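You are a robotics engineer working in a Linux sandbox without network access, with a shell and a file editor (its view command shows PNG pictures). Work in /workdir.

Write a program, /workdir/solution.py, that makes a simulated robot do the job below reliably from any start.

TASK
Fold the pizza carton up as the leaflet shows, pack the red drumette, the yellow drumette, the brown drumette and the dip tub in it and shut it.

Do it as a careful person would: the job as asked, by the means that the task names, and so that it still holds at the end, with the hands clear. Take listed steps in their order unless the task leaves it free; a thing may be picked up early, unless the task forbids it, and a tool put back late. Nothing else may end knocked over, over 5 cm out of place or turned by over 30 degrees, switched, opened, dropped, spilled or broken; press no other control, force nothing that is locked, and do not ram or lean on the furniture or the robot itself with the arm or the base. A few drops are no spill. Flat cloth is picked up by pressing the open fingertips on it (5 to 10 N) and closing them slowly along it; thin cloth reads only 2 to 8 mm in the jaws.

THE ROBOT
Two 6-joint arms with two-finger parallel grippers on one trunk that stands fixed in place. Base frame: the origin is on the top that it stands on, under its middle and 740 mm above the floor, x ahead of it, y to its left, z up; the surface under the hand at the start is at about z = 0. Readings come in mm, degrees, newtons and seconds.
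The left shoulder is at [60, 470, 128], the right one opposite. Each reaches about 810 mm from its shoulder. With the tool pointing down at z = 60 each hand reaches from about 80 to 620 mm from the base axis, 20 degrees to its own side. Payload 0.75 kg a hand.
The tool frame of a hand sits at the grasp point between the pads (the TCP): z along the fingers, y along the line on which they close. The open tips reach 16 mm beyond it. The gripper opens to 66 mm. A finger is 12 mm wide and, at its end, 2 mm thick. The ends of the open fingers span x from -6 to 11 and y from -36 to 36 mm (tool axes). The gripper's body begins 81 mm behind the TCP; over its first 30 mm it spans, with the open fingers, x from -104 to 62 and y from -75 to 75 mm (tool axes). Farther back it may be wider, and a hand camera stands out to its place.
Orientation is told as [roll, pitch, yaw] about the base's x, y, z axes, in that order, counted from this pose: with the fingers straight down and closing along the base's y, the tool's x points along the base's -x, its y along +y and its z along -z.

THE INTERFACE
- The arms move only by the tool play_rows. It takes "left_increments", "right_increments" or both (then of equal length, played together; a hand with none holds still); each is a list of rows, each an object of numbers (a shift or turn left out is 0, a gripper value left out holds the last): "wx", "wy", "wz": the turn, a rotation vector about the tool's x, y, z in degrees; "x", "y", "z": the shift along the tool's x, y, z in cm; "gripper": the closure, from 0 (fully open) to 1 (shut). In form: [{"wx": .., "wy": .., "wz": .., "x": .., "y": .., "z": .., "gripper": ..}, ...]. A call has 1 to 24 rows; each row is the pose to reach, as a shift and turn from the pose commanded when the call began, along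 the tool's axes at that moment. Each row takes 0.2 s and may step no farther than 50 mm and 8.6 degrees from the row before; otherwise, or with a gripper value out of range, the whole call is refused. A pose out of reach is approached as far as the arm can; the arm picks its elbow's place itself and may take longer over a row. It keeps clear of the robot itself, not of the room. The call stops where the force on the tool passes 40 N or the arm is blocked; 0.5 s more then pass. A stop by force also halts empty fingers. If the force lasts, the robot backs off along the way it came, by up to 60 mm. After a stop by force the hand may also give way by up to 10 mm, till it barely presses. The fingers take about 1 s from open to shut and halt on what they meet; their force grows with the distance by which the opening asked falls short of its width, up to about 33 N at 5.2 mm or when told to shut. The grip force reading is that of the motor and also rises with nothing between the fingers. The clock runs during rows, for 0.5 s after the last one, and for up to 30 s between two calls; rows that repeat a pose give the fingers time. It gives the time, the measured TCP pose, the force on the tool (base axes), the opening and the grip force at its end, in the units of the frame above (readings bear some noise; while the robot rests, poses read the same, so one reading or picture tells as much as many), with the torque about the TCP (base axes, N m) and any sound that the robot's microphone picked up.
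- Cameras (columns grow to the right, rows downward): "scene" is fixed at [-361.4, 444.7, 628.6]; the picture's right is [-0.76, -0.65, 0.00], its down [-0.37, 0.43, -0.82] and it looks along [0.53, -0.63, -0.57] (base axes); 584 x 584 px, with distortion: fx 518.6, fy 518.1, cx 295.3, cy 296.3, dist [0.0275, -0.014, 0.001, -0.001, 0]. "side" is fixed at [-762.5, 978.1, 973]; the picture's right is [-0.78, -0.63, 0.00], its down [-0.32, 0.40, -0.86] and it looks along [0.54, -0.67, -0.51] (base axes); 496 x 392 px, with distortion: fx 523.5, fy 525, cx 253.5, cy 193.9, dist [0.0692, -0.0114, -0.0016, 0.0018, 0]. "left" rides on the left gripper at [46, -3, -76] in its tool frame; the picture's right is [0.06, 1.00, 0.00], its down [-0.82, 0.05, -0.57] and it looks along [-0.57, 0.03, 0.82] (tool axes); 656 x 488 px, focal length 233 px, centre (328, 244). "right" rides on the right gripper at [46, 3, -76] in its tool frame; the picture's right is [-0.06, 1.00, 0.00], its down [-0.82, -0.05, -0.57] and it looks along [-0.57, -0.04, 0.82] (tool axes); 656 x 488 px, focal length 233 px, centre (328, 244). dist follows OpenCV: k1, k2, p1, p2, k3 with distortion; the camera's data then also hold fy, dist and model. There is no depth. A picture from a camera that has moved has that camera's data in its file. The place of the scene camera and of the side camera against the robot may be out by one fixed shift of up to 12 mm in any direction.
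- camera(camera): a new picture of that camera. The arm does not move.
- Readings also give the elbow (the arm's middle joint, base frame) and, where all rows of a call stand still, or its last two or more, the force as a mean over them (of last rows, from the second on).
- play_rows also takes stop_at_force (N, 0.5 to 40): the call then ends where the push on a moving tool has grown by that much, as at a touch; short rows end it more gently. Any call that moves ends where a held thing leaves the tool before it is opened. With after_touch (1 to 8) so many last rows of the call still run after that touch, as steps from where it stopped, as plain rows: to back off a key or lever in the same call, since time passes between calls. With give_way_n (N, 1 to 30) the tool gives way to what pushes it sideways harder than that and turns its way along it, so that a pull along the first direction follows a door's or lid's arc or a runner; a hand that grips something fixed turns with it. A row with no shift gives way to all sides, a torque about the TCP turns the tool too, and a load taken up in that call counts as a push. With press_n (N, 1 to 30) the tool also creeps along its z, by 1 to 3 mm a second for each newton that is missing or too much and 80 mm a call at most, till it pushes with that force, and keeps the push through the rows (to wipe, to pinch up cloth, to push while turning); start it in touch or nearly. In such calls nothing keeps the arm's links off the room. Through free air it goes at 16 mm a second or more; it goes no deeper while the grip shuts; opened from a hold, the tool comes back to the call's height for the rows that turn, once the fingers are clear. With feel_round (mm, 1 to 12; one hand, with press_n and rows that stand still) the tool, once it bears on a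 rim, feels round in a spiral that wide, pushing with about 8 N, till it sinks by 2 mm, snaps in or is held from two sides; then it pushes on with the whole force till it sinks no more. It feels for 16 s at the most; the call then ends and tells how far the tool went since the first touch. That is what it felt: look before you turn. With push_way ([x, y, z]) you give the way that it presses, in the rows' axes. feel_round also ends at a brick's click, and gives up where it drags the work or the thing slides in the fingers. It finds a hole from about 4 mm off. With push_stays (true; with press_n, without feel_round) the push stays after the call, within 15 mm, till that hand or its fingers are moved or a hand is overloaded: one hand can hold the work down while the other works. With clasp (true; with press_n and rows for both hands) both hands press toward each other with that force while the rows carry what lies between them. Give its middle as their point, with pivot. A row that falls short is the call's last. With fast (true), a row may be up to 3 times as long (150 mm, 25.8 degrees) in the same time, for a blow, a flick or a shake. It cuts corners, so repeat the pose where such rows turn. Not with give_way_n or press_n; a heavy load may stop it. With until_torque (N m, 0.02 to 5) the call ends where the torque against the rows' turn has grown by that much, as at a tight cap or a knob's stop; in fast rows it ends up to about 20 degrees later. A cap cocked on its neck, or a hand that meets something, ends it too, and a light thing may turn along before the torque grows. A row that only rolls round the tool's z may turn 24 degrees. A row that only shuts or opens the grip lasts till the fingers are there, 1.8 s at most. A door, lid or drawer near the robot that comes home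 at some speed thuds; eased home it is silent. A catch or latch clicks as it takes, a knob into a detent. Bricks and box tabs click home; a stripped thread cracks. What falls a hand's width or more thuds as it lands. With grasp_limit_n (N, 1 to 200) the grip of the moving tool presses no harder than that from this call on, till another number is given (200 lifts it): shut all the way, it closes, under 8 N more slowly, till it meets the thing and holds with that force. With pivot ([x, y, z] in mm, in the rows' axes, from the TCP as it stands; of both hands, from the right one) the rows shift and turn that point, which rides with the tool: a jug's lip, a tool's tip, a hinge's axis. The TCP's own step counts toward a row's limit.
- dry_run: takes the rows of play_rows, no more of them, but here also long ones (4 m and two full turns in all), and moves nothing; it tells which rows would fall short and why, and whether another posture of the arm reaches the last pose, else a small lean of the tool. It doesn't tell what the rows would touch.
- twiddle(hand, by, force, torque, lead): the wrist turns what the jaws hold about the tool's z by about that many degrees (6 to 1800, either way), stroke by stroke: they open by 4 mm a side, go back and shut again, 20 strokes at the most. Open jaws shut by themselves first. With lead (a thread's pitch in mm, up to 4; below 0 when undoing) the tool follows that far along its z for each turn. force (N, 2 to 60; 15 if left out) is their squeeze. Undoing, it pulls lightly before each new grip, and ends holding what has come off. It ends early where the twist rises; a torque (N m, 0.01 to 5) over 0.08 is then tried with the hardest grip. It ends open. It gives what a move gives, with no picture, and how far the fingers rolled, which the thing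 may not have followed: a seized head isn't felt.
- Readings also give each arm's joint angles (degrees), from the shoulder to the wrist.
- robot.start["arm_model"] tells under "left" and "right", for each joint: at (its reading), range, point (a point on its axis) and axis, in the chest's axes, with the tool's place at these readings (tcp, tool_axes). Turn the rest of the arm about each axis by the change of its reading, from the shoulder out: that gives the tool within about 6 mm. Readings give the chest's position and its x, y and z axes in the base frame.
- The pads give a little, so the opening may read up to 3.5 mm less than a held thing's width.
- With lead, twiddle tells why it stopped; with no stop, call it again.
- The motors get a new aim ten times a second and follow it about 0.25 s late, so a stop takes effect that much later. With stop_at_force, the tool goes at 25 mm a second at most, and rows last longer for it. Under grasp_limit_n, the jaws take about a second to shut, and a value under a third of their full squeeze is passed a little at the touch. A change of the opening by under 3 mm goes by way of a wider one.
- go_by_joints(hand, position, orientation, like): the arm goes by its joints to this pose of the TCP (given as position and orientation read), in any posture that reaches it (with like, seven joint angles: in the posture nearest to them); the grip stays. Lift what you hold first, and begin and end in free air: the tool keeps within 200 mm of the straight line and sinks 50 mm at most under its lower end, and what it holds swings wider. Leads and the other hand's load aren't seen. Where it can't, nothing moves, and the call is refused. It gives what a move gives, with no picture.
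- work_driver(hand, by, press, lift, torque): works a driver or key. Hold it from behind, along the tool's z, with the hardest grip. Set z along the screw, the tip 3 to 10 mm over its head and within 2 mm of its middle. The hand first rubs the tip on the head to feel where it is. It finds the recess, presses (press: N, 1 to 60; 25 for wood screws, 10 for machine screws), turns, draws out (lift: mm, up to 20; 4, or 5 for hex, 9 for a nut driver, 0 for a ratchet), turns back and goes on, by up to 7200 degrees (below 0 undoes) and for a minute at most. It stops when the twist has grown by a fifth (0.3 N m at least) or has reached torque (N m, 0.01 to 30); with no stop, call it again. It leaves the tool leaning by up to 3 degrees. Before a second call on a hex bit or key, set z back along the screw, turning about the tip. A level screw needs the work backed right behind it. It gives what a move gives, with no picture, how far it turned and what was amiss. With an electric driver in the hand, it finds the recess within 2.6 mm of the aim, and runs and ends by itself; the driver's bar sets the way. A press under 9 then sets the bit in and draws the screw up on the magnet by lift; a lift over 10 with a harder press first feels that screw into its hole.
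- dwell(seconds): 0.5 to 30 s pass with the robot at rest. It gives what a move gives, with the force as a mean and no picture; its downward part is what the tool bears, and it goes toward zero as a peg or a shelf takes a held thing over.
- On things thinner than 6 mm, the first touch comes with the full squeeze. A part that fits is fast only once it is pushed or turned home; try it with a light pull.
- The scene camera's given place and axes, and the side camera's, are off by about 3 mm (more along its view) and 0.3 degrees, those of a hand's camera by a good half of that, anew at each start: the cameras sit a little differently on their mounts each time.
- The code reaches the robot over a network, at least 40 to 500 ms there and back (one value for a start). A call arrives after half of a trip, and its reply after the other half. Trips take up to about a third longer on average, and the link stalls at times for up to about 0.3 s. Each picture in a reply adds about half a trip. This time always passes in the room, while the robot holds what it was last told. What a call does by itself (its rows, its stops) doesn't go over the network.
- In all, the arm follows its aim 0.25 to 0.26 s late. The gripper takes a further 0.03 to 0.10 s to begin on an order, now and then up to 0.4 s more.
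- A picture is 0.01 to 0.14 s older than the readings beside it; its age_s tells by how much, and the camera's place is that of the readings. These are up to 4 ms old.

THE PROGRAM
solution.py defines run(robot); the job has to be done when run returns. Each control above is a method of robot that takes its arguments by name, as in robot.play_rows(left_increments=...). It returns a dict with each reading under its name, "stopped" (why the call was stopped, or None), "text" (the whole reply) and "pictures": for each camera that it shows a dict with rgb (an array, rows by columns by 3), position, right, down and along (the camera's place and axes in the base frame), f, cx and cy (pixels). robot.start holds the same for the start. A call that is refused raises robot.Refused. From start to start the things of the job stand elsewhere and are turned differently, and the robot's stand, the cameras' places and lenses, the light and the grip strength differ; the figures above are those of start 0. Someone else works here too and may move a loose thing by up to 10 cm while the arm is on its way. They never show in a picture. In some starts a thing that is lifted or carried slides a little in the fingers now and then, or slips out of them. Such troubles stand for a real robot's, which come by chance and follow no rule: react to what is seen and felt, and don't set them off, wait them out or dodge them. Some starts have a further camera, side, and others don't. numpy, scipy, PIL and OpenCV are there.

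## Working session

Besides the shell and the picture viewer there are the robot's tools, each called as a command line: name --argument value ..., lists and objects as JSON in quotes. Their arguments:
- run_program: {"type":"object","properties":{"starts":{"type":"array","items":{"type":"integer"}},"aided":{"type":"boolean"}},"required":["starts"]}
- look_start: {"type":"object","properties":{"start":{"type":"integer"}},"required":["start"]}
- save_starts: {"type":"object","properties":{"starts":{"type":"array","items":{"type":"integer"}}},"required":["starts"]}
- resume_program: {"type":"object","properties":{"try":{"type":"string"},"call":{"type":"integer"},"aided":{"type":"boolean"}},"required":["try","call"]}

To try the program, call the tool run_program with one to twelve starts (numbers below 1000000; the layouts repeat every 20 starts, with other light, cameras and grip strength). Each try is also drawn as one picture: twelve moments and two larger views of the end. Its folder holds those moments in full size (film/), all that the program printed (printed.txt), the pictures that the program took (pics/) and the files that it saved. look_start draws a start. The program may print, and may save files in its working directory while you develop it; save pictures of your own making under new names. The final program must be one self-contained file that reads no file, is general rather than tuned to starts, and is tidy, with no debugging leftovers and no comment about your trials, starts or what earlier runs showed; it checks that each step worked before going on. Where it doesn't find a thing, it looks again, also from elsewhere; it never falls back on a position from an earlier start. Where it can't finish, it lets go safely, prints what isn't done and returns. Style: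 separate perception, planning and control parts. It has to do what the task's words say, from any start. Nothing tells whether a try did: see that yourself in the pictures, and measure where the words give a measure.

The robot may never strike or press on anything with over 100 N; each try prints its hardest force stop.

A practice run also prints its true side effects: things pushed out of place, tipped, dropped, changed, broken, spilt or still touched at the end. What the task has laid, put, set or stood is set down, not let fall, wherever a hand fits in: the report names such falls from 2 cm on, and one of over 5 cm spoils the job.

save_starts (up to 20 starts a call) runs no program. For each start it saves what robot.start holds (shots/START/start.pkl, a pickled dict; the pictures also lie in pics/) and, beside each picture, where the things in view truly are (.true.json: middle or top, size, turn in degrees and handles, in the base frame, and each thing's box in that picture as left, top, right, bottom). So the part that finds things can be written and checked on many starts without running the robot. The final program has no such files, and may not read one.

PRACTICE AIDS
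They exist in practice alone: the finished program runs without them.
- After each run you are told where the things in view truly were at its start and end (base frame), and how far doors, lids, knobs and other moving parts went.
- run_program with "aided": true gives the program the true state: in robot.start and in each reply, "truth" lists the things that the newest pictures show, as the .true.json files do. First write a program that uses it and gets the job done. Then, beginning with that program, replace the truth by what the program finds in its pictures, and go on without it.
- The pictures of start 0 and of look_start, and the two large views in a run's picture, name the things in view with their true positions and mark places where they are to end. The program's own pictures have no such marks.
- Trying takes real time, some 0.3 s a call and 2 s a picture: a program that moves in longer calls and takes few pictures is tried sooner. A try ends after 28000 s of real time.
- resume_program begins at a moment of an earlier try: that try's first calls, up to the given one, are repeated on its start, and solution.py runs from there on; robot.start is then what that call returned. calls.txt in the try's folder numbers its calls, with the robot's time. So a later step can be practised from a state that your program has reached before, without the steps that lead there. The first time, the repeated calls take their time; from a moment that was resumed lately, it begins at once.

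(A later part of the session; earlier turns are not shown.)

```bash
cd /workdir && cat p/g_fold.py p/h_pack.py
```

```text
# ======================================================================================
# Skills: folding
# ======================================================================================

FRONT = ("front wall", "wall top", "inner wall")


class Pinch(NamedTuple):
    """A hand across a crease: one fingertip on the card inside it, one at the panel's edge."""
    frame: np.ndarray
    flip: int

    def inner(self, roll, opening, x, z=CARD):
        return self.frame @ with_tip_at([x, 0, z], turn(-Y, roll) @ pointing(90 * self.flip), self.flip * opening / 2)

    def outer(self, roll, opening, x, z=0.0):
        return self.inner(roll, -opening, x, z)


def between_tips(tip, other, flip, way):
    """Tool pose with the two fingertips at these points, pointing as nearly as it can this way."""
    y = flip * (tip - other) / norm(tip - other)
    x = np.cross(y, way) / norm(np.cross(y, way))
    return with_tip_at((tip + other) / 2, np.c_[x, y, np.cross(x, y)])


def front_point(wall, bend, far, off):
    """The point so far along the inner wall and so far off its outer face. The wall top's crease gives first."""
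    top = min(bend - min(bend / 2, 12), 88)
    return apply(panel_frames({"front wall": wall, "wall top": top, "inner wall": bend - top})["inner wall"], [0, -141.2 - far, -off])


def pinch_need(name, angles):
    """Room to raise a panel; the blank drifts inward on the way."""
    width, drift = PANEL_WIDTH[name], 10 + max(0.0, 40 - angles[name])
    alongs = {"side": (20, -20, 50, -50), "wing": (0, -25, 25), "flap": (0, -45, 45)}[name.split()[-1]]
    options = []
    for hand, flip, along in itertools.product(HANDS, (1, -1), alongs):
        frame = crease_frame(name, angles, along)
        pinch = Pinch(frame, flip)
        tools = [pinch.outer(-5, 66, width + 8, 70), pinch.outer(-5, 66, width + 8), pinch.inner(45, 45, -15),
                 astride(frame, flip, 142, 14)]
        if "wing" in name:
            tools.append(pinch.inner(45, 22, -40))
        options.append(fixed_to_carton(hand, tools, (flip, along), abs(along) / 3))
    points = carton_points(*({**angles, name: angle} for angle in (angles[name], 45, 90, 135)))
    return Need(np.vstack([points, points - drift * crease_frame(name, angles)[:3, 0]]), options)


class Folder(Worker):
    """Folds the carton's panels."""

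    def _pinch(self, name, option):
        flip, along = option.how
        return Pinch(self.estimate.carton @ crease_frame(name, self.angles, along), flip)

    def _meet_flat_edge(self, hand, pinch, width, opening):
        """Sets one fingertip on the card and the other against its edge, just off the table."""
        arms, arm, roll = self.arms, self.arms.arm[hand], -2.9

        def outer_height():
            return apply(arms.tool(hand), FINGERTIP - pinch.flip * arms.reading(hand, "opening") / 2 * Y)[2]

        arm.bearing = -pinch.flip
        arms.land(hand, [Step(pinch.outer(-5, arm.opening, width + 8, 12)), Step(pinch.outer(-5, opening, width + 8, 7), opening),
                         Step(pinch.outer(-5, opening, width + 8), speed=3)], 0.0)
        self.move(hand, [Step(pinch.outer(-5, opening, width - 5), push=6, speed=3)])
        table, arm.bearing = outer_height(), pinch.flip
        for _ in range(4):
            self.move(hand, [Step(pinch.inner(roll, opening, width - opening - 5), push=max(arm.push, 18), spin=1), Step()])
            arms.bear(hand, 26)
            hover = outer_height() - table
            if 0.12 < hover < 0.7:
                break
            roll += 0.7 if hover <= 0.12 else -np.degrees((hover - 0.35) / opening)
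        return roll, width - opening - 5

    def _meet_raised_edge(self, hand, pinch, width, angle, force):
        """Sets one fingertip into the crease, with the panel's edge next to the other finger."""
        arm, roll, x = self.arms.arm[hand], -1.5, -4.0
        opening = min(arm.opening - 3.5, width * (cos(angle) - 0.13 * sin(angle)) - x + 5)
        arm.bearing = pinch.flip
        self.arms.land(hand, [Step(pinch.inner(roll, arm.opening, x - 2, 14)), Step(pinch.inner(roll, opening, x, 9), opening),
                              Step(pinch.inner(roll, opening, x), speed=3)], CARD)
        self.move(hand, [Step(pinch.inner(roll, opening, x), push=0.55 * force)])
        self.arms.bear(hand, force)
        return roll, x

    def _roll_up(self, hand, pinch, roll, x, top, force):
        """Squeezes the panel's edge and rolls about the inner fingertip, then lets the panel go."""
        arms = self.arms
        self.move(hand, [Step(pinch.inner(roll, arms.arm[hand].opening - 3, x), 0), Step()], grasp_limit_n=13)
        opening, rolls = arms.reading(hand, "opening"), np.linspace(roll, top, int(np.ceil(top / 12)) + 1)[1:]
        for roll in rolls:
            x -= 8 / len(rolls)
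            self.move(hand, [Step(pinch.inner(roll, opening, x), push=arms.push_for(hand, force), spin=4)])
            before, opening = opening, arms.reading(hand, "opening")
            if opening < before - 10:
                break
        self.move(hand, [Step(push=0.4 * arms.arm[hand].push), Step(pinch.inner(roll, opening + 4, x, 6), opening + 4, 0),
                         Step(pinch.inner(roll, 66, x, 14), 66, speed=6),
                         Step(pinch.inner(0, 66, x + 10, 75))])

    def _fold_over(self, hand, pinch, x, top):
        """Shuts the fingers on a panel that stands half up and folds it over, so that it springs back less."""
        start = self.arms.arm[hand].opening
        shut = [Step(pinch.inner(-3, opening, x * opening / start, CARD + max(0, 18 - opening) * 0.8), opening - 3,
                     self.arms.arm[hand].push * (opening > 16)) for opening in np.linspace(start, 4, int(start / 5))[1:]]
        self.move(hand, shut + [Step(opening=0), Step()], grasp_limit_n=200)
        arc = [Step(astride(pinch.frame, pinch.flip, angle, 14)) for angle in np.linspace(90, top, 10)]
        self.move(hand, arc + [Step()])
        self.move(hand, arc[::-1] + [Step(opening=26), Step(astride(pinch.frame, pinch.flip, 88, 85))])

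    def _press_over(self, hand, pinch):
        """One fingertip pins the lid; the other lays a standing wing flat and lets it come back."""
        def step(x, z, pin=(-40, CARD), **how):
            outer, inner = np.array([x, 0, z]), np.array([pin[0], 0, pin[1]])
            return Step(pinch.frame @ between_tips(outer, inner, -pinch.flip, -Z), min(66, norm(outer - inner)), **how)

        self.arms.arm[hand].bearing = pinch.flip
        ready = step(26, 7, speed=3)
        self.arms.land(hand, [ready._replace(pose=shifted(ready.pose, 9 * Z), speed=20), ready], CARD)
        self.arms.bear(hand, 22)
        for tip in ((20, 20), (8, 27), (-5, 29), (-15, 26), (-22, 20), (-26, 13)):
            self.move(hand, [step(*tip, push=self.arms.push_for(hand, 26), spin=4)], grasp_limit_n=200)
        self.move(hand, [step(-26, 9, (-46, 5)), step(-25, 6, (-52, 7)), Step(), Step()])
        self.move(hand, [step(-26, 13, (-52, 12), push=0), step(-14, 30, (-52, 25)), step(8, 38, (-52, 35)), step(8, 90, (-52, 90))])

    def slope(self, name):
        """A panel's angle; the narrow wall top counts with the inner wall."""
        return self.angles[name] + (self.angles["wall top"] if name == "inner wall" else 0)

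    def raise_panel(self, name):
        """One stroke that leaves a panel higher than it was: the first ones lift its edge, the last folds it over."""
        need, width = pinch_need(name, self.angles), PANEL_WIDTH[name]
        option = self.prepare(need._replace(options=self.clear_of_carton(need.options, self.angles))).option
        hand = option.hand
        self.reach(hand, option.tools(self.estimate.carton)[0], 66 if self.angles[name] > 60 else min(66, width + 18))
        self.eyes.check(hand)
        pinch, angle = self._pinch(name, option), self.angles[name]
        if angle > 60:
            self._press_over(hand, pinch)
            folded, drift = 165, 2
        elif angle < 4:
            self._roll_up(hand, pinch, *self._meet_flat_edge(hand, pinch, width, width + 6), 23, 26)
            folded, drift = 29, 20
        elif angle < 32:
            force = 24 if angle < 15 else 18
            self._roll_up(hand, pinch, *self._meet_raised_edge(hand, pinch, width, angle, force), 45, force)
            folded, drift = angle + 51, 12
        else:
            self._fold_over(hand, pinch, self._meet_raised_edge(hand, pinch, width, angle, 14)[1], 143)
            folded, drift = 135, 3
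        self.eyes.expect(self.estimate.place - drift * pinch.frame[:3, 0], 8, 2, {name: springs_back_to(folded)})
        self.eyes.check(hand)

    def _hold_for(self, options, shapes=(), upright=False, fits=None):
        """Brings the carton to where one hand can work on it, and has the other hold it. Tells the option chosen."""
        shapes = [self.angles] + [{**self.angles, **shape} for shape in shapes]
        plan = self.prepare(Need(carton_points(*shapes), options, self.holds(upright, shapes[-1]), fits))
        self.park(plan.option.hand)
        self.take_hold(plan.helper)
        self.move(plan.helper.hand, [Step(plan.helper.tools(self.estimate.carton)[-1], push=7, speed=5, spin=3)])
        return plan.option

    def _ear_arc(self, name):
        """Fingertip points that sweep an ear in. They follow the ear with its side a little short of upright."""
        side = name.split()[0] + " side"
        crease = PANELS[name]["crease"]
        touched = (crease[:3, 3] + 43 * crease[:3, 0]) * [132 / 116, 1, 0]

        def tip(angle, off):
            return apply(panel_frames({side: max(77, self.angles[side]), name: angle})[name], touched - off * Z) - 20 * Z

        first, top = max(0.0, self.angles[name] - 5), 178 if "back" in name else 150
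        arc = [tip(first, 30 - first / 10)] + [tip(angle, 8) for angle in np.linspace(first, top, 11)]
        back = [tip(top - 30, 8), tip(top - 60, 8), tip(top - 85, 14)]
        return np.array([arc[0] + 55 * Z, *arc, *back, back[-1] + 55 * Z])

    def fold_ear(self, name):
        """One hand holds the carton while the other sweeps the ear round, well past square."""
        option = self._hold_for([leaning_home(hand, self._ear_arc(name)[[0, 1, 5, 8, 12, 16]], yaw, lean, (yaw, lean))
                                 for hand in HANDS for yaw in (-90, -45, 0, 45, 90) for lean in (0, 20)])
        hand = option.hand
        self.reach(hand, option.tools(self.estimate.carton)[0], 0)
        self.eyes.check(hand)
        tools = leaning_home(hand, self._ear_arc(name), *option.how).tools(self.estimate.carton)
        self.move(hand, [Step(tool, speed=14) for tool in tools])
        self.let_go(OTHER[hand])
        self.eyes.expect(self.estimate.place, 3, 2, {name: 92 if "back" in name else 72})
        self.eyes.check(hand)

    @staticmethod
    def _front_lift(flip, along):
        """Tool poses, in the carton's frame, with which one finger gets under the front's edge, swings the front
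        wall up and then creases the wall top."""
        def under(wall, bend=0.0, off=0.0):
            slope = np.clip(0.8 * wall + 0.25 * bend + 12, 52, 100)
            _, y, z = front_point(wall, bend, 34, off + 12 * max(0.0, sin(slope - 6 - wall - bend)))
            return pinch.outer(slope - 90, 60, -86.5 - y, max(4.0, z))

        pinch = Pinch(crease_frame("front wall", {}, along), flip)
        ready = pinch.outer(-38, 60, 116, 4)
        return [shifted(ready, 50 * Z), ready, *(under(wall, min(wall / 2, 14)) for wall in range(0, 91, 10)),
                *(under(93, bend) for bend in (35, 55, 72, 86)), under(88, 60), under(65, 42), under(46, 36, 22)]

    def lift_front(self):
        """One hand holds the carton and tips it for a moment, so that the other gets a finger under the front."""
        options = [fixed_to_carton(hand, np.array(self._front_lift(flip, along))[[0, 1, 2, 6, 11, 15, 18]], (flip, along))
                   for hand in HANDS for flip in (1, -1) for along in (0, -18, 18)]
        option = self._hold_for(options, [{"front wall": 45}], upright=True)
        hand, holder = option.hand, OTHER[option.hand]
        self.reach(hand, option.tools(self.estimate.carton)[0], 60)
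        self.eyes.check(hand)
        above, ready, under, *arc = self.estimate.carton @ np.array(self._front_lift(*option.how))
        held = self.arms.goal(holder)
        self.arms.move({hand: [Step(above), Step(ready, speed=10)], holder: [Step(shifted(held, 28 * Z), push=0, speed=8)]})
        self.move(hand, [Step(under, speed=7), Step()])
        self.move(holder, [Step(shifted(held, 14 * Z), speed=8), Step(opening=10), Step(held, speed=8), Step(opening=0), Step(push=12)])
        self.move(hand, [Step(tool, speed=10) for tool in arc])
        self.rise(hand, 50)
        self.let_go(holder)
        self.eyes.expect(self.estimate.place, 6, 3, {"front wall": 46, "wall top": 33})
        self.eyes.check(hand)

    def _front_roll(self, flip, sign):
        """Steps, in the carton's frame, with which one finger rolls the inner wall over. The other first pushes
        the nearer side upright, so that its ear sinks under the wall top, and then goes round to back the front wall."""
        def step(wall, bend, far, off, lean, other=None):
            tip = front_point(wall, bend, far, off) + 62 * sign * X
            other = tip + [57 * sign, 3, -27] if other is None else np.array(other) * [sign, 1, 1]
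            return Step(between_tips(tip, other, flip, turn(X, lean) @ -Z), norm(tip - other), speed=7)

        wall, bend = self.angles["front wall"], self.slope("inner wall")
        touch = step(wall, bend, 18, 6, np.clip(70 - 0.6 * (wall + bend), 14, 38))
        return [touch._replace(pose=shifted(touch.pose, [0, -30, 50]), speed=25),
                touch._replace(pose=shifted(touch.pose, [0, -24, 0]), speed=15), touch,
                step(65, bend + 10, 16, 3, 14), step(78, 56, 16, 2, 6), step(89, 68, 18, 1, 0),
                step(89, 70, 19, 1, 0, (92, -62, 38)), step(90, 85, 24, 0, 0, (92, -60, 37)), step(90, 103, 27, 0, 0, (92, -60, 34)),
                step(90, 120, 28, 2, 0, (94, -62, 30)), step(90, 122, 28, 2, 0, (103, -82, 30)), step(90, 123, 28, 1, 0, (95, -100, 30)),
                step(90, 125, 28, 1, 0, (77, -99, 30)), step(90, 135, 33, 1, 0, (63, -93, 26)), step(90, 144, 38, 1, 0, (62, -91, 20)),
                step(90, 152, 42, 1, 0, (62, -91, 15)), step(90, 160, 44, 1, 0, (62, -92, 12))]

    def roll_front(self):
        """One hand holds a side upright; the other rolls the inner wall over the ears and squeezes its tabs home."""
        def grip(flip, sign, depth):
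            return astride(crease_frame("front wall", {}, 62 * sign) @ pose(-1.5 * X), flip, 100 if depth < 20 else 90, depth)

        options = [fixed_to_carton(hand, [self._front_roll(flip, sign)[i].pose for i in (0, 1, 4, 6, 9, 11, 16)]
                                   + [grip(flip, sign, 80)], (flip, sign)) for hand in HANDS for flip in (1, -1) for sign in (1, -1)]
        option = self._hold_for(options, upright=True, fits=lambda option, hold: hold.how == SIDES[option.how[1] > 0])
        hand, arms = option.hand, self.arms
        self.reach(hand, option.tools(self.estimate.carton)[0], 63)
        self.eyes.check(hand)
        steps = [step._replace(pose=self.estimate.carton @ step.pose) for step in self._front_roll(*option.how)]
        arms.arm[hand].bearing = option.how[0]
        self.move(hand, steps[:7] + [Step()])
        self.move(hand, [step._replace(push=6) for step in steps[7:13]])
        self.move(hand, [step._replace(push=6, speed=4) for step in steps[13:]])
        self.move(hand, [Step(self.estimate.carton @ grip(*option.how, 8), 8, 0, speed=3), Step(opening=0), Step(), Step()],
                  grasp_limit_n=200)
        self.let_go(hand)
        self.let_go(OTHER[hand])
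        self.eyes.expect(self.estimate.place, 4, 2, dict.fromkeys((*FRONT, *SIDES, "left front ear", "right front ear"), 90))
        self.eyes.check(hand)

    def press_front(self):
        """Presses on the wall top till the tabs click home."""
        option = self.prepare(Need(carton_points(self.angles), [
            fixed_to_carton(hand, [with_tip_at((x, -83, z), turn(Y, sway) @ pointing(yaw)) for z in (90, 51)], cost=abs(x) + abs(sway))
            for hand in HANDS for x in (0, -30, 30) for yaw in (90, -90) for sway in (0, -20, 20)])).option
        hand = option.hand
        self.reach(hand, option.tools(self.estimate.carton)[0], 0)
        self.eyes.check(hand)
        above, down = option.tools(self.estimate.carton)
        self.arms.arm[hand].bearing = 0
        self.move(hand, [Step(above), Step(shifted(down, 7 * Z)), Step(down, push=8, speed=3), Step()])
        self.arms.bear(hand, 29)
        self.rise(hand, 45)

    def _back_lift(self, flip, along, top):
        """Tool poses, in the carton's frame, with which one finger gets under the flap and swings the lid up by it."""
        pinch, flap = Pinch(crease_frame("back wall", {}, along), flip), self.angles["flap"]

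        def under(swing, off=0.0):
            slope, lid = np.clip(0.5 * swing + 50, 52, 100), max(min(swing / 4, 10), swing - 91)
            shape = {"back wall": swing - lid, "lid": lid, "flap": flap + min(swing, 6)}
            off += 18 * max(0.0, sin(slope - 6 - swing - flap))
            _, y, z = apply(panel_frames(shape)["flap"], [0, 316, -off])
            return pinch.outer(slope - 90, 56, y - 86.5, max(4.0, z))

        ready, rest = shifted(under(0), 24 * Y), springs_back_to(90) + springs_back_to(top - 90)
        return [shifted(ready, 50 * Z), ready, *map(under, np.linspace(0, top, 15)), *map(under, np.linspace(top, rest, 7)[1:]),
                under(rest - 4, 25)]

    def raise_back(self, top=104.0):
        """One hand holds the carton while the other swings the back wall up, and the lid a little farther."""
        options = [fixed_to_carton(hand, np.array(self._back_lift(flip, along, top))[[0, 1, 2, 6, 10, 13, 16]], (flip, along), abs(along) / 3)
                   for hand in HANDS for flip in (1, -1) for along in (0, -50, 50)]
        shapes = [{**self.angles, "back wall": wall, "lid": lid} for wall, lid in ((0, 0), (25, 0), (55, 0), (90, top - 90))]
        pins = [fixed_to_carton(hand, [with_tip_at((x, 10, z), pointing(yaw, lean, towards)) for z in (CARD + 75, CARD)], "rest", lean)
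                for hand in HANDS for x in (0, -40, 40) for yaw in (0, 90, 180, 270)
                for lean, towards in ((20, -90), (25, -45), (25, -135), (30, -10), (30, -170))]
        _, option, pin, _ = self.prepare(Need(carton_points(*shapes), options, self.clear_of_carton(pins, shapes[-1])))
        self.park(option.hand)
        self.rest_on(pin, 11)
        hand = option.hand
        self.reach(hand, option.tools(self.estimate.carton)[0], 56)
        self.eyes.check(hand)
        self.move(hand, [Step(tool, speed=16) for tool in self.estimate.carton @ np.array(self._back_lift(*option.how, top))])
        self.rise(hand, 50)
        self.let_go(OTHER[hand])
        self.eyes.expect(self.estimate.place, 6, 3, {"back wall": springs_back_to(90), "lid": springs_back_to(top - 90)})
        self.eyes.check(hand)

# ======================================================================================
# Skills: packing and shutting
# ======================================================================================

TUB = "dip tub"
BERTHS = {"red drumette": (-47, -23, 90), "yellow drumette": (0, -23, -90), "brown drumette": (47, -23, 90), TUB: (24, 47, 90)}
CARRY_HEIGHT = 72.0


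def grips(name):
    """(tool pose in the thing's frame, cost): across the thick end of a drumette, or across the tub."""
    tip = (0, 0, 13) if name == TUB else (-17, 0, 6)
    return [(with_tip_at(tip, turn(Y, sway) @ pointing(yaw)), abs(sway)) for yaw in (0, 180) for sway in (0, -18, 18, -32, 32)]


def flap_point(wall, lid, flap, x, off):
    """A point off the flap's outer face, two thirds of the way to its edge."""
    return apply(panel_frames({"back wall": wall, "lid": lid, "flap": flap})["flap"], [x, 322, -off])


class Packer(Folder):
    """Packs the carton and shuts it."""

    def _picks(self, name):
        """The ways to pick a thing up: (hand, the thing's turn against the one seen, grip, cost)."""
        found = []
        for hand, spun, (grip, cost) in itertools.product(HANDS, range(0, 360, 30) if name == TUB else [0], grips(name)):
            tool = self.eyes.things[name] @ pose(rot=turn(Z, spun)) @ grip
            ease = self.room.ease(hand, np.array([[shifted(tool, CARRY_HEIGHT * Z), tool]]), (name, "dish"))[0]
            if ease > 0.3:
                found.append((hand, spun, grip, cost + 250 * (1 - ease)))
        return found

    def _pick(self, name, hand, spun, grip):
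        def tool():
            return self.eyes.things[name] @ pose(rot=turn(Z, spun)) @ grip

        self.reach(hand, shifted(tool(), CARRY_HEIGHT * Z), 66 if name == TUB else 54)
        self.eyes.spot(name, hand)
        self.move(hand, [Step(shifted(tool(), 40 * Z), speed=15), Step(tool(), speed=9), Step(opening=0), Step(), Step()],
                  grasp_limit_n=24)
        if self.arms.reading(hand, "opening") < 20:
            raise Trouble(f"the {name} isn't in the fingers")
        self.move(hand, [Step(shifted(tool(), CARRY_HEIGHT * Z), speed=14)], carrying=True)

    def _put(self, hand, tool):
        wider = min(FULL_OPENING, self.arms.reading(hand, "opening") + 8)
        self.move(hand, [Step(shifted(tool, CARRY_HEIGHT * Z), speed=12), Step(shifted(tool, 10 * Z), speed=12),
                         Step(shifted(tool, -Z), speed=4), Step()], carrying=True)
        self.move(hand, [Step(opening=wider), Step(), Step(shifted(tool, CARRY_HEIGHT * Z), speed=12)])

    def pack(self, name):
        x, y, yaw = BERTHS[name]
        best = {}
        for hand, spun, grip, cost in sorted(self._picks(name), key=lambda pick: -pick[3]):
            for about in (0, 180):
                tool = pose((x, y, CARD), turn(Z, yaw + about)) @ grip
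                best[hand, about, grip.tobytes()] = fixed_to_carton(hand, [shifted(tool, CARRY_HEIGHT * Z), tool], (spun, grip),
                                                                    cost + about / 10)
        option = self.prepare(Need(carton_points(self.angles), self.clear_of_carton(list(best.values()), self.angles))).option
        hand = option.hand
        self._pick(name, hand, *option.how)
        self.reach(hand, option.tools(self.estimate.carton)[0], carrying=True)
        self.eyes.check(hand)
        self._put(hand, option.tools(self.estimate.carton)[1])
        self.eyes.spot(name, hand)

    def _swinging(self, x, yaw, lean, towards):
        """Steps, in the carton's frame, with which the rear hand swings the lid over by its flap and later
        stands behind the back wall, opposite the front hand."""
        def step(tip, share=1.0, speed=16):
            return Step(with_tip_at(tip, pointing(yaw, lean * share, towards)), speed=speed)

        wall, lid, flap = (self.angles[name] for name in ("back wall", "lid", "flap"))
        shapes = [*np.linspace((wall, lid), (90, min(lid + 14, 48)), 6), *np.linspace((90, min(lid + 14, 48)), (90, 62), 5)[1:]]
        ready = flap_point(wall, lid, flap, -1.3 * x, 28)
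        swing = [step(ready + 50 * Z, 0), step(ready, 0)]
        swing += [step(flap_point(*shape, flap + 6, -1.3 * x, 4), share) for shape, share in zip(shapes, np.linspace(0, 1, 10))]
        back = [step((-1.3 * x, -55, 155)), step((0, 70, 110)), step((x, 108, 75)), step((x, 106, 30), speed=12), step((x, 93, 30), speed=4)]
        return swing, back

    def _tucking(self, x, flip, sway):
        """Steps, in the carton's frame, with which the front hand rests on the front wall, takes the lid over,
        pokes the flap in behind the inner wall, and presses the lid down with its other finger."""
        def step(tip, lean, opening, speed):
            rot = turn(Y, sway) @ turn(X, lean) @ pointing(90 - 90 * flip)
            return Step(with_tip_at(tip, rot, -flip * opening / 2), opening, speed=speed)

        flap = self.angles["flap"]
        rest = [step((x, -85, z), 40, 3, speed) for z, speed in ((95, 25), (59, 12), (51, 3))]
        take = [step((x, -122, 72), 38, 10, 14), step((x, -130, 125), 34, 25, 14), step(flap_point(90, 62, flap, x, 22), 30, 46, 14),
                step(flap_point(90, 64, flap + 9, x, 1), 30, 46, 5)]
        tuck = [step(flap_point(90, lid, angle, x, 1), 30, 46, 4) for lid, angle in ((65, 72), (67, 86), (69, 98), (72, 106), (76, 106), (79, 104))]
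        press = [step((x, y, z), lean, 40, 4) for y, z, lean in ((-79, 55, 24), (-84, 56, 12), (-86, 56, -6))]
        return rest, take, tuck, press

    def _shut_need(self):
        options, helpers = [], []
        for hand, x in itertools.product(HANDS, (-40, 40)):
            for yaw, leaning in itertools.product((0, 90, 180, 270), ((18, 90), (25, 90 + x), (25, 90 + 2 * x))):
                swing, back = self._swinging(x, yaw, *leaning)
                steps = swing[0], swing[1], swing[7], swing[-1], swing[-1], back[-1], back[-1]
                options.append(fixed_to_carton(hand, [step.pose for step in steps], (x, yaw, *leaning), leaning[0]))
            for flip, sway in itertools.product((1, -1), (0, -22, 22)):
                rest, take, tuck, press = self._tucking(x, flip, sway)
                steps = rest[0], rest[2], rest[2], rest[2], take[2], tuck[3], press[-1]
                helpers.append(fixed_to_carton(hand, [step.pose for step in steps], (x, flip, sway), abs(sway)))
        shapes = [self.angles] + [{**self.angles, "back wall": wall, "lid": lid} for wall, lid in ((60, 10), (90, 15), (90, 60))]
        return Need(carton_points(*shapes), options, helpers, lambda option, helper: option.how[0] == helper.how[0], in_step=True)

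    def shut(self):
        """The rear hand swings the lid over and backs the carton while the front hand tucks the flap in."""
        def placed(steps):
            return [step._replace(pose=self.estimate.carton @ step.pose) for step in steps]

        _, option, helper, _ = self.prepare(self._shut_need())
        rear, front = option.hand, helper.hand
        (swing, back), (rest, take, tuck, press) = self._swinging(*option.how), self._tucking(*helper.how)
        self.park(rear)
        self.reach(front, placed(rest)[0].pose, 3)
        self.eyes.check(front)
        self.arms.arm[front].bearing = -helper.how[1]
        self.arms.land(front, placed(rest), 51.0)
        self.arms.bear(front, 16)
        self.reach(rear, placed(swing)[0].pose, 0)
        self.move(rear, placed(swing)[1:])
        self.move(front, [Step(push=0)] + placed(take)[:3])
        self.eyes.expect(self.estimate.place, 3, 1, {"back wall": 88, "lid": 62})
        self.eyes.check(front)
        self.move(front, placed(take)[3:])
        self.move(rear, placed(back))
        self.move(front, placed(tuck))
        self.move(front, placed(press) + [Step(push=8), Step()])
        self.rise(front)
        self.move(rear, placed(back)[-2:-4:-1])
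        self.eyes.expect(self.estimate.place, 4, 2, {"back wall": 88, "lid": 88, "flap": 88})
        self.eyes.check(front)
```

```bash
cd /workdir && cat p/dev.py exp/h.py exp/th3.py src/vis0.py src/vis1.py; cat exp/g13.py; cat dv.py off.py
```

```text
# ---------------------------------------------------------------- dev
LOG=open('log.txt','w')
def log(*a): print(*a,file=LOG,flush=True)
_print=print
def print(*a,**k):
    _print(*a,**k)
    if 'file' not in k: _print('PRINT',str(a[0])[:120],file=LOG,flush=True)
def f1(v): return '['+' '.join(f'{x:.1f}' for x in v)+']'
def f0(v): return '['+' '.join(f'{x:.0f}' for x in v)+']'
SHORT={'left side':'LS','right side':'RS','left front ear':'LFE','right front ear':'RFE','left back ear':'LBE','right back ear':'RBE','front wall':'FW','wall top':'WT','inner wall':'IW','back wall':'BW','lid':'LID','flap':'FL','left wing':'LW','right wing':'RW'}
LONG={v:k for k,v in SHORT.items()}
TRUE={k:'pizza carton '+{'flap':'lid flap','left wing':'left lid wing','right wing':'right lid wing'}.get(k,k) for k in SHORT}
class Spy:
    """robot wrapper that keeps the newest truth and counts calls"""
    def __init__(s,robot,n=0):
        s.r=robot; s.start=robot.start; s.Refused=robot.Refused; s.th={}; s.n=n; s.keep(robot.start)
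    def keep(s,r):
        s.now={t['name']:t for t in r.get('truth') or []}; s.th.update(s.now); return r
    def __getattr__(s,k):
        def call(**a):
            r=getattr(s.r,k)(**a); s.n+=1
            extra={k:str(v)[:110] for k,v in r.items() if k not in('text','truth','pictures','time_s') and not k.startswith(('left_','right_','chest','left joints','right joints','stops so','stopped in')) and v}
            extra.pop('stopped',0)
            extra.update({'T':l[:120] for l in r.get('text','').splitlines() if any(w in l.lower() for w in ('click','thud','sound','heard','crack'))})
            if extra: log('  !',s.n,extra)
            return s.keep(r)
        return call
    def angles(s): return {k:s.th[v]['now'] for k,v in TRUE.items() if v in s.th}
    def place(s):
        t=s.th['pizza carton']; p=np.array([*t['centre'][:2],t['yaw']],float)
        A=[];B=[]
        for k,v in TRUE.items():
            if v in s.now and PANELS[k]['parent']=='bottom': A.append(PANELS[k]['crease'][:2,3]); B.append(s.now[v]['pivot'][:2])
        if len(A)==4:
            A=np.array(A);B=np.array(B,float); a=A-A.mean(0); b=B-B.mean(0)
            y=atan2((a[:,0]*b[:,1]-a[:,1]*b[:,0]).sum(),(a*b).sum()); p[2]+=np.clip(wrap(y-p[2]),-.5,.5); p[:2]+=np.clip(B.mean(0)-p[:2],-.5,.5)
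        return p
    def tr(s):
        t=s.now.get('pizza carton'); o=''
        if t: o+=f"C{f0(t['centre'])} y{t['yaw']%360:.0f} "+(f"t{t['tilt']} " if t['tilt'] else '')
        return o+' '.join(f"{SHORT[k]}{s.now[v]['now']:.0f}" for k,v in TRUE.items() if v in s.now and abs(s.now[v]['now'])>1.5)
import pickle,base64
class Dev:
    def __init__(s,robot,state=None):
        s.robot=Spy(robot)
        if state is None:
            s.est=Estimate(robot.start); s.arms=Arms(s.robot,s.est); s.est.x[24:]=s.robot.place(); s.est.cov[24:,24:]=np.diag([.2,.2,.05])
        else:
            n,e,arm,reply=pickle.loads(base64.b64decode(state)); s.robot.n=n
            s.est=Estimate.__new__(Estimate); s.est.__dict__=e; s.arms=Arms.__new__(Arms); s.arms.robot=s.robot; s.arms.estimate=s.est; s.arms.reply=reply; s.arms.heard=[]; s.arms.arm={}
            for h in HANDS: s.arms.arm[h]=Arm.__new__(Arm); s.arms.arm[h].__dict__=arm[h]
    def mark(s,name,quiet=False):
        reply={k:v for k,v in s.arms.reply.items() if k not in('pictures','truth','text')}
        open(f'state_{name}.txt','w').write(base64.b64encode(pickle.dumps((s.robot.n,s.est.__dict__,{h:a.__dict__ for h,a in s.arms.arm.items()},reply))).decode()); quiet or log('MARK',name,s.robot.n)
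    def cam(s,c='scene'): return s.robot.camera(camera=c)['pictures'][c]
    def sync(s,c='scene'):
        if c: s.cam(c)
        s.est.x[24:]=s.robot.place(); s.est.angles.update(s.robot.angles()); log(s.robot.n,'sync',s.robot.tr())
    def look(s,h):
        pic=s.cam(h); e=s.est; q=joints_for(h,read_camera(pic)@inv(e.mount[h])); f=lambda x: inv(e.camera(h,q,x))@flat_pose(x[24:])
        T=f(e.x); about=inv(e.mount[h])[:3,3]
        def diff(T2): D=T2@inv(T); return np.r_[apply(D,about)-about,rotvec(D[:3,:3])]
        H=np.stack([diff(f(e.x+0.01*v))/0.01 for v in np.eye(27)],1)
        T2,qual,n,info=OLD['align'](OLD['View'](pic),T,np.sqrt(np.diag(H@e.cov@H.T))+[1,1,1,.4,.4,.4],about)
        if T2 is None or qual<.3: log('look failed',qual); return
        e.update(H,diff(T2),info['cov']+np.diag([.4,.4,.4,.15,.15,.15])**2); log(s.robot.n,f'look {h} q{qual:.2f} n{n:.0f} d{f1(diff(T2))}')
    def to(s,h,T,opening=None):
        q=s.est.joints(h,T)
        if joint_margin(q)<1: raise Trouble(f'{h} no reach {q}')
        s.arms.follow(h,[T],opening)
    def state(s,h):
        Ci=inv(s.est.carton); T=s.arms.tool(h); G=s.arms.goal(h); rd=lambda k:s.arms.reading(h,k)
        return f"{h[0].upper()}{f0(apply(Ci@T,FINGERTIP))} e{f0(Ci[:3,:3]@(T[:3,3]-G[:3,3]))} F{f0(Ci[:3,:3]@rd('wrist_force'))} o{rd('opening')} g{rd('gripper_force'):.0f}"
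    def go(s,tag,paths,**k):
        r=s.arms.move(paths,**k)
        if tag: log(s.robot.n,tag,' '.join(s.state(h) for h in paths),'|',s.robot.tr())
        return r
    def up(s,h,dz=70,opening=None): s.go('',{h:[Step(push=0),Step(shifted(s.arms.goal(h),dz*Z),opening)]})
    def park(s,h):
        s.to(h,pose((300,300 if h=='left' else -380,260),pointing(0)))
def furnish(room,th):
    th={k:v for k,v in th.items() if k!="dip tub"}
    room.things={}
    for n,t in th.items():
        pl=[*t.get('centre',[0,0])[:2],t.get('yaw',0)]
        if n=='leaflet': room.things[n]=easel(pl,t['size'])
        if n=='oblong dish': room.things['dish']=block(pl,(125,200,34))
        if n=='dip tub': room.things[n]=post(pl,27,34)
class TrueEyes:
    def __init__(s,d,room): s.d=d; s.room=room; s.last=None
    def check(s,hand):
        s.d.cam(); s.d.est.x[24:]=s.d.robot.place(); s.d.est.x[26]%=360; s.d.est.angles.update(s.d.robot.angles()); t=s.d.robot.tr(); furnish(s.room,s.d.robot.th)
        t=t.replace(' -','_-').split(); ch=[x for x in t if x not in (s.last or [])]
        if ch: log(s.d.robot.n,*ch)
        s.last=(s.last or [])[-60:]+ch if 0 else t+[x for x in (s.last or []) if not any(y.rstrip('-0123456789')==x.rstrip('-0123456789') for y in t)]; s.d.mark(s.d.robot.n,True)
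    @property
    def things(s): return {n:pose([*t['centre'][:2],t['foot_top_z'][0]],turn(Z,t['yaw'] if n!=TUB else 0)) for n,t in s.d.robot.th.items() if n in BERTHS}
    def spot(s,name,hand):
        s.d.cam(hand); t=s.d.robot.th[name]; log(s.d.robot.n,name[:3],f0(apply(inv(s.d.est.carton),t['centre'])),round(wrap(t['yaw']-s.d.est.place[2])),t['tilt'])
    def expect(s,place,mm,deg,angles={}): pass
def worker(d,cls=None):
    room=Room(); w=(cls or Packer)(d.arms,TrueEyes(d,room),room); d.robot.th={**TH.get('t',{}),**d.robot.th}; w.eyes.check('left')
    plan0=room.plan; said=[None]
    def plan(*a):
        p=plan0(*a)
        t='none' if p is None else f"{f0(p.way[-1]) if len(p.way)>1 else 'stay'} {p.option.hand} {str(p.option.how)[:20]!r} {p.helper and p.helper.how} {f0(apply(inv(flat_pose(p.way[-1]))@p.helper.tools(flat_pose(p.way[-1]))[1],FINGERTIP)) if p.helper else ''}"
        if t!=said[0]: log('plan',t,f'{p.ease:.2f}' if p else '')
        said[0]=t; return p
    room.plan=plan
    return w
def calibrate(d):
    C=d.est.carton
    for p,R in (((0,20,130),pointing(200,15,180)),((-40,0,90),pointing(130,10,90)),((-60,30,90),pointing(290,15,270))):
        d.to('right',C@pose(p,R)); d.look('right')
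    d.park('right')
    for p,R in (((-20,-110,130),pointing(180,20,-90)),((0,-90,90),pointing(110,25,-90)),((-30,-120,90),pointing(250,15,-90))):
        d.to('left',C@pose(p,R)); d.look('left')
    d.park('left')

def trace(d,w,test,n=1):
    mv=w.move
    def move(h,steps,**k):
        if not test(steps): return mv(h,steps,**k)
        for i in range(0,len(steps),n):
            r=d.go('',{h:steps[i:i+n]},**k)
            if r: return r
    w.move=move

def trace_all(d,test=lambda paths:True,only=None):
    mv=d.arms.move
    def move(paths,**k):
        r=mv(paths,**k)
        if test(paths):
            t=d.robot.tr()
            if only: t=' '.join(x for x in t.replace(' -','_-').split() if x.startswith(only))
            log(d.robot.n,' '.join(d.state(h)+f' p{d.arms.arm[h].push:.0f}' for h in paths),'|',t)
        return r
    d.arms.move=move
def low(d): return lambda paths: any(apply(d.arms.tool(h),FINGERTIP)[2]<45 for h in paths)
def fine(d,w,keep,n=2,least=3,cam='scene'):
    mv=w.move
    def move(h,steps,**k):
        if len(steps)<least: return mv(h,steps,**k)
        for i in range(0,len(steps),n):
            mv(h,steps[i:i+n],**k)
            if cam: d.cam(cam)
            log(d.robot.n,d.state(h),'|',*[x for x in d.robot.tr().replace(' -','_-').split() if x.startswith(keep)])
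    w.move=move
TH={"t":{'dip tub': {'name': 'dip tub', 'centre': [333.0, -114.0, 17.0], 'size': [52.0, 52.0, 33.0], 'yaw': -118.0, 'tilt': 0, 'foot_top_z': [0.0, 33.0], 'box': [189, 135, 244, 186]}, 'oblong dish': {'name': 'oblong dish', 'centre': [231.0, 108.0, 6.0], 'size': [125.0, 200.0, 12.0], 'yaw': 105.0, 'tilt': 0, 'foot_top_z': [0.0, 12.0], 'box': [381, 0, 539, 187]}, 'leaflet': {'name': 'leaflet', 'centre': [551.0, -169.0, 133.0], 'size': [420.0, 193.0, 265.0], 'yaw': -110.0, 'tilt': 0, 'foot_top_z': [0.0, 265.0], 'box': [0, 178, 344, 488]}}}
import numpy as np, cv2
from scipy.spatial.transform import Rotation as Rot
CARD=3.0
def mirror(pts): return [(-x,y) for x,y in pts]
def _panels():
    P={}
    def add(n,parent,hinge,axis,poly): P[n]=dict(parent=parent,hinge=np.array([*hinge,CARD/2]),axis=np.array(axis,float),poly=np.array(poly,float))
    def rect(x,y0,y1): return [(-x,y0),(x,y0),(x,y1),(-x,y1)]
    add('base',None,(0,0),(1,0,0),rect(91.5,-86.5,86.5))
    for s,k in((1,'R'),(-1,'L')):
        m=(lambda p:p) if s>0 else mirror
        add(k+'S','base',(s*91.5,0),(0,-s,0),m([(91.5,-83.2),(139.5,-83.2),(139.5,83.2),(91.5,83.2)]))
        add(k+'FE',k+'S',(0,-83.2),(-1,0,0),m([(94.5,-83.2),(138.5,-83.2),(138.5,-121),(129,-142),(94.5,-142)]))
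        add(k+'BE',k+'S',(0,83.2),(1,0,0),m([(94.5,83.2),(138.5,83.2),(138.5,119),(129,138.5),(94.5,138.5)]))
    add('FW','base',(0,-86.5),(-1,0,0),rect(91.5,-134.5,-86.5))
    add('WT','FW',(0,-134.5),(-1,0,0),rect(88,-141.2,-134.5))
    add('IW','WT',(0,-141.2),(-1,0,0),rect(88,-186.5,-141.2))
    add('BW','base',(0,86.5),(1,0,0),rect(91.5,86.5,134.5))
    add('LID','BW',(0,134.5),(1,0,0),rect(86.5,134.5,298.3))
    add('FL','LID',(0,298.3),(1,0,0),[(-82,298.3),(82,298.3),(71,336),(-71,336)])
    for s,k in((1,'R'),(-1,'L')):
        m=(lambda p:p) if s>0 else mirror
        add(k+'W','LID',(s*86.5,0),(0,-s,0),m([(86.5,141),(98,146),(112,162),(124,186),(124,278),(86.5,294)]))
    return P
PANELS=_panels()
def panel_frames(angles):
    """4x4 place of every panel (flat-blank coordinates -> carton frame)."""
    F={}
    for n,p in PANELS.items():
        if p['parent'] is None: F[n]=np.eye(4); continue
        T=np.eye(4); a=np.radians(angles.get(n,0.))
        if a:
            k=p['axis']; K=np.array([[0,-k[2],k[1]],[k[2],0,-k[0]],[-k[1],k[0],0]])
            T[:3,:3]=np.eye(3)+np.sin(a)*K+(1-np.cos(a))*K@K; T[:3,3]=p['hinge']-T[:3,:3]@p['hinge']
        F[n]=F[p['parent']]@T
    return F
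def _marks():
    M=[]
    def line(panel,kind,a,b,inward=None):
        a,b=np.array(a,float),np.array(b,float); n=max(1,round(np.linalg.norm(b-a)/24))
        for i in range(n): M.append((panel,kind,a+(b-a)*i/n,a+(b-a)*(i+1)/n))
    def rim(panel,pts):
        c=PANELS[panel]['poly'].mean(0)
        for a,b in zip(pts[:-1],pts[1:]):
            d=np.subtract(b,a); e=c-a
            line(panel,'rim',*((a,b) if d[0]*e[1]-d[1]*e[0]>0 else (b,a)))
    for s,k in((1,'R'),(-1,'L')):
        m=(lambda p:p) if s>0 else mirror
        line('base','crease',(s*91.5,-78),(s*91.5,78))
        line(k+'S','crease',(s*97,-83.2),(s*136,-83.2)); line(k+'S','crease',(s*97,83.2),(s*136,83.2))
        line('LID','crease',(s*86.5,148),(s*86.5,290))
        line('base','slot',(s*34,-79.3),(s*67,-79.3))
        line('FW','slit',(s*93,-88),(s*93,-133)); line('BW','slit',(s*93,88),(s*93,133))
        rim(k+'S',m([(139.5,-82),(139.5,82)]))
        rim(k+'FE',m([(138.5,-85),(138.5,-121),(129,-142),(96,-142)]))
        rim(k+'BE',m([(138.5,85),(138.5,119),(129,138.5),(108,138.5)]))
        rim('IW',m([(88,-146),(88,-186.5),(69,-186.5)])); rim('IW',m([(65,-189.5),(34,-189.5)]))
        rim(k+'W',m([(112,162),(124,186),(124,278),(88,293.4)]))
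        rim('FL',m([(82,300),(71,336)]))
    rim('IW',[(-30,-186.5),(30,-186.5)]); rim('FL',[(-70,336),(70,336)])
    line('base','crease',(-28,-86.5),(28,-86.5)); line('base','crease',(-88,86.5),(88,86.5))
    line('WT','double',(-85,-137.85),(85,-137.85))
    line('BW','crease',(-84,134.5),(84,134.5)); line('LID','crease',(-80,298.3),(80,298.3))
    return M
MARKS=_marks()
class View:
    def __init__(s,pic):
        s.pic=pic
        f=cv2.GaussianBlur(pic['rgb'].astype(np.float32),(0,0),0.7)+3
        L=np.log(f); s.grey=L.mean(2); s.chroma=(L[...,0]-L[...,1])-0.15*(L[...,1]-L[...,2])
        warm=(L[...,0]-L[...,2]>0.25)&(f[...,0]>40)
        s.level=np.median(s.grey[warm]) if warm.sum()>500 else np.median(s.grey)
        dark=(s.grey<s.level-0.85).astype(np.uint8)
        dark=cv2.morphologyEx(dark,cv2.MORPH_OPEN,np.ones((9,9),np.uint8))
        s.clear=1-cv2.dilate(dark,np.ones((7,7),np.uint8)).astype(np.float32)
        s.T=np.eye(4); s.T[:3,:3]=np.c_[pic['right'],pic['down'],pic['along']]; s.T[:3,:3]=Rot.from_matrix(s.T[:3,:3]).as_matrix(); s.T[:3,3]=pic['position']
    def pix(s,P):
        p=s.pic; z=np.maximum(P[...,2],5); x=P[...,0]/z; y=P[...,1]/z
        if 'dist' in p:
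            k1,k2,p1,p2,k3=p['dist']; r2=np.minimum(x*x+y*y,1.5); k=1+k1*r2+k2*r2*r2+k3*r2**3
            x,y=x*k+2*p1*x*y+p2*(r2+2*x*x), y*k+p1*(r2+2*y*y)+2*p2*x*y
        return np.stack([p['f']*x+p['cx']-0.5,p.get('fy',p['f'])*y+p['cy']-0.5],-1)
def se3(v,about=np.zeros(3)):
    T=np.eye(4); T[:3,:3]=Rot.from_rotvec(v[3:6],degrees=True).as_matrix(); T[:3,3]=v[:3]+about-T[:3,:3]@about; return T
def xf(T,P): return P@T[:3,:3].T+T[:3,3]
from scipy.ndimage import gaussian_filter1d, map_coordinates, maximum_filter1d
def responses(view,A,B,Q,kinds,reach):
    """A,B ends of marks, Q 1 mm inward of the middle (camera frame)."""
    a,b,q=view.pix(A),view.pix(B),view.pix(Q); mid=view.pix((A+B)/2)
    d=b-a; ln=np.linalg.norm(d,axis=1); n=np.c_[-d[:,1],d[:,0]]/np.maximum(ln,1e-6)[:,None]
    sc=((q-mid)*n).sum(1); n*=np.sign(sc)[:,None]; sc=np.abs(sc)
    pad=14; off=np.arange(-reach-pad,reach+pad+0.01,0.5); t=np.linspace(0.05,0.95,12)
    G=a[:,None,None]+d[:,None,None]*t[None,:,None,None]+n[:,None,None]*off[None,None,:,None]
    N=len(A); gx,gy=[G[...,i].reshape(N*12,-1).astype(np.float32) for i in(0,1)]
    get=lambda im,mode=cv2.BORDER_REPLICATE: cv2.remap(im,gx,gy,cv2.INTER_LINEAR,borderMode=mode).reshape(N,12,-1).mean(1)
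    grey,chroma,clear=get(view.grey),get(view.chroma),get(view.clear,cv2.BORDER_CONSTANT)
    R=np.zeros_like(grey); sm=lambda x,sg,o=0: gaussian_filter1d(x,2*sg,order=o,mode='nearest')
    for i,k in enumerate(kinds):
        if k=='rim':
            c=-sm(chroma[i],1.5,1)*2*1.5*2.5/0.035; g=np.abs(sm(grey[i],1.0,1))*2*2.5/0.10
            r=np.tanh(np.maximum(c,0))*(0.7+0.3*np.tanh(g))
        else:
            w={'crease':1.8,'double':4.0,'slit':1.0,'slot':2.0}[k]; sg=np.clip(w*sc[i],1.0,6)
            v=sm(grey[i],sg); sh=int(round(2*2.2*sg)); l=np.roll(v,sh)-v; rr=np.roll(v,-sh)-v
            r=np.tanh(np.maximum(np.minimum(l,rr)*0.6+0.2*(l+rr)*(np.minimum(l,rr)>0),0)/{'crease':0.06,'double':0.05,'slit':0.15,'slot':0.25}[k])
            r*={'crease':0.8,'double':0.6,'slit':1.3,'slot':1.5}[k]
        R[i]=r
    ok=(-maximum_filter1d(-clear,9,axis=1))>0.9
    R=np.where(ok,R,0)[:,2*pad:-2*pad]; ok=ok[:,2*pad:-2*pad]
    w=np.clip(ln/14,0,1)*(A[:,2]>15)*(B[:,2]>15)*(sc>0.12)
    return mid,n,R*w[:,None],ok*w[:,None]
def align(view,T,sig,about,rng=np.random.default_rng(0),stages=((36,3.0,1500),(14,1.5,300),(6,0.7,0),(4,0.5,0))):
    """T: carton->camera."""
    A=np.array([[*m[2],CARD] for m in MARKS]); B=np.array([[*m[3],CARD] for m in MARKS]); kinds=[m[1] for m in MARKS]
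    D=(B-A)/np.linalg.norm(B-A,axis=1)[:,None]; Mid=(A+B)/2; Q=Mid+np.c_[-D[:,1],D[:,0],0*D[:,0]]
    x=np.zeros(6); place=lambda x: se3(x*sig,about)@T
    for reach,blur,nh in stages:
        Tx=place(x)
        mid,n,R,ok=responses(view,xf(Tx,A),xf(Tx,B),xf(Tx,Q),kinds,reach)
        J=np.stack([((view.pix(xf(place(x+0.01*e),Mid))-mid)*n).sum(1)/0.01 for e in np.eye(6)],1)
        use=ok.max(1)>0; J,R,ok=J[use],R[use],ok[use]
        if len(J)<5: return None,0,0,None
        off=np.arange(-reach,reach+0.01,0.5)
        R=R+(ok.max(1,keepdims=True)-ok)*0.15
        H=np.vstack([np.zeros(6),rng.normal(size=(nh,6))*(1 if reach>20 else 0.25)])
        for bl,keep in((blur*2,60),(blur,12),(blur/2,1)):
            Rb=gaussian_filter1d(R,2*bl,axis=1,mode='nearest'); rows=np.arange(len(J))
            def score(H): return Rb[rows,np.clip(np.rint((H@J.T+reach)*2).astype(int),0,len(off)-1)].sum(1)-0.25*((H+x)**2).sum(1)
            H=H[np.argsort(-score(H))[:keep*2 if keep>1 else 4]]
            for it in range(8):
                e=H@J.T; K=np.exp(-0.5*((off[None,None]-e[...,None])/(bl+0.3))**2)*R[None]**2
                w=K.sum(2); tgt=(K*off).sum(2)/(w+1e-9); w=w/((bl+0.3)*5); w=w/(w+0.1)/(0.5+0.3*bl)**2
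                Hs=np.einsum('hn,ni,nj->hij',w,J,J)+np.eye(6)
                H=np.linalg.solve(Hs,((w*tgt)@J-x)[...,None])[...,0]
            o=np.argsort(-score(H))[:keep]; H=H[o]; Hs=Hs[o]; w=w[o]; res=(tgt-H[:1]@J.T)[o]
        x=x+H[0]
    idx=np.clip(np.rint((H[0]@J.T+reach)*2).astype(int),0,len(off)-1)
    seen=ok[rows,idx]; q=(R[rows,idx]*(seen>0)).sum()/max(seen.sum(),1)
    return place(x),q,seen.sum(),dict(cov=np.linalg.inv(Hs[0])*np.outer(sig,sig),x=x,use=np.nonzero(use)[0],res=res[0],w=w[0],J=J)
def draw(view,T,angles={},s=2):
    im=cv2.resize(np.clip(view.pic['rgb']*(150/np.exp(view.level)),0,255).astype(np.uint8),None,fx=s,fy=s,interpolation=cv2.INTER_CUBIC)
    F=panel_frames(angles)
    for n,p in PANELS.items():
        P=np.c_[p['poly'],np.full(len(p['poly']),CARD)]
        for a,b in zip(P,np.roll(P,1,0)):
            L=xf(T@F[n],np.linspace(a,b,max(2,int(np.linalg.norm(a-b)/4)))); L=L[L[:,2]>10]
            for u,v in (view.pix(L)+0.5)*s-0.5:
                if 0<u<im.shape[1] and 0<v<im.shape[0]: cv2.circle(im,(int(round(u)),int(round(v))),1,(0,0,255),-1)
    return im
def run(robot):
    d=Dev(robot,STATE); w=worker(d); A=w.angles
    fine(d,w,('C','t','y','BW','LID','FL','LW','RW'))
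    w.shut(); d.mark('shut'); d.robot.dwell(seconds=5); w.eyes.check('left')
import json,pickle,glob,numpy as np,cv2
def truth(i):
    th={}
    for f in glob.glob(f'/workdir/shots/{i}/pics/*.true.json'):
        for t in json.load(open(f))['things']: th[t['name']]=t
    return th
def start(i): return pickle.load(open(f'/workdir/shots/{i}/start.pkl','rb'))
def loadpic(f):
    p=json.load(open(f[:-4]+'.json')); p={k:(np.array(v) if isinstance(v,list) else v) for k,v in p.items()}
    p['rgb']=cv2.imread(f)[:,:,::-1].copy(); return p
def proj(p,P):
    P=np.asarray(P,float); d=P-p['position']
    z=d@p['along']; x=d@p['right']/z; y=d@p['down']/z
    if 'dist' in p:
        k1,k2,p1,p2,k3=p['dist']; r2=x*x+y*y; k=1+k1*r2+k2*r2*r2+k3*r2**3
        x,y=x*k+2*p1*x*y+p2*(r2+2*x*x), y*k+p1*(r2+2*y*y)+2*p2*x*y
    return np.stack([p['f']*x+p['cx'],p.get('fy',p['f'])*y+p['cy']],-1)
def rect(p,c,yaw,xr,yr,s,z=3):
    xs=np.arange(xr[0],xr[1],1/s); ys=np.arange(yr[1],yr[0],-1/s)
    X,Y=np.meshgrid(xs,ys); a=np.radians(yaw)
    P=np.stack([c[0]+X*np.cos(a)-Y*np.sin(a),c[1]+X*np.sin(a)+Y*np.cos(a),0*X+z],-1)
    uv=proj(p,P).astype(np.float32)
    return cv2.remap(p['rgb'],uv[...,0],uv[...,1],cv2.INTER_CUBIC)
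def save(f,im): cv2.imwrite(f,np.ascontiguousarray(im[:,:,::-1]))
# offline: exec parts, make a worker without robot
import json,pickle,numpy as np,glob
def load():
    src=''.join(open(f).read() for f in sorted(glob.glob('/workdir/p/[a-z]_*.py')))
    g={}; exec(compile(src,'parts','exec'),g); return g
G=load(); globals().update({k:v for k,v in G.items() if not k.startswith('__')})
class Got(Exception): pass
def fake(place,angles,start=3,cls=None):
    st=pickle.load(open(f'/workdir/shots/{start}/start.pkl','rb'))
    est=Estimate(st); est.x[24:]=place; est.angles.update(angles)
    class A: estimate=est
    room=Room(); w=(cls or Packer)(A,None,room)
    th={}
    for f in glob.glob(f'/workdir/shots/{start}/pics/*.true.json'):
        t=json.load(open(f)); t=t if isinstance(t,list) else t['things']; th.update({x['name']:x for x in t})
    for n,t in th.items():
        pl=[*t.get('centre',[0,0])[:2],t.get('yaw',0)]
        if n=='leaflet': room.things[n]=easel(pl,t['size'])
        if n=='oblong dish': room.things['dish']=block(pl,(125,200,34))
    def prepare(need): raise Got(need)
    w.prepare=prepare; w.th=th
    return w
def need_of(f):
    try: f()
    except Got as g: return g.args[0]
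def survey(w,need):
    P=np.array([(x,y,a) for x in range(40,341,30) for y in range(-330,151,30) for a in range(0,360,20)],float); C=flat_pose(P)
    ok=w.room.carton_gap(C,need.points)>8; P,C=P[ok],C[ok]; print('places',len(P))
    for o in need.options:
        e=w.room.ease(o.hand,o.tools(C)); 
        print(o.hand,o.how,(e>.5).sum(),P[e>.5].mean(0).round() if (e>.5).any() else '', end='; ')
        if need.helpers and (e>.5).any():
            n=np.argmax(e); print('apart',max(ball_gap(G['_balls'](o,C[n]),G['_balls'](h,C[n])) if h.hand!=o.hand and np.isfinite(joints_for(h.hand,h.tools(C[n]))).all() else -99 for h in need.helpers).__round__(),end='')
        print()
    print(w.room.best(need,P,np.zeros(len(P)),.3) is not None)
```

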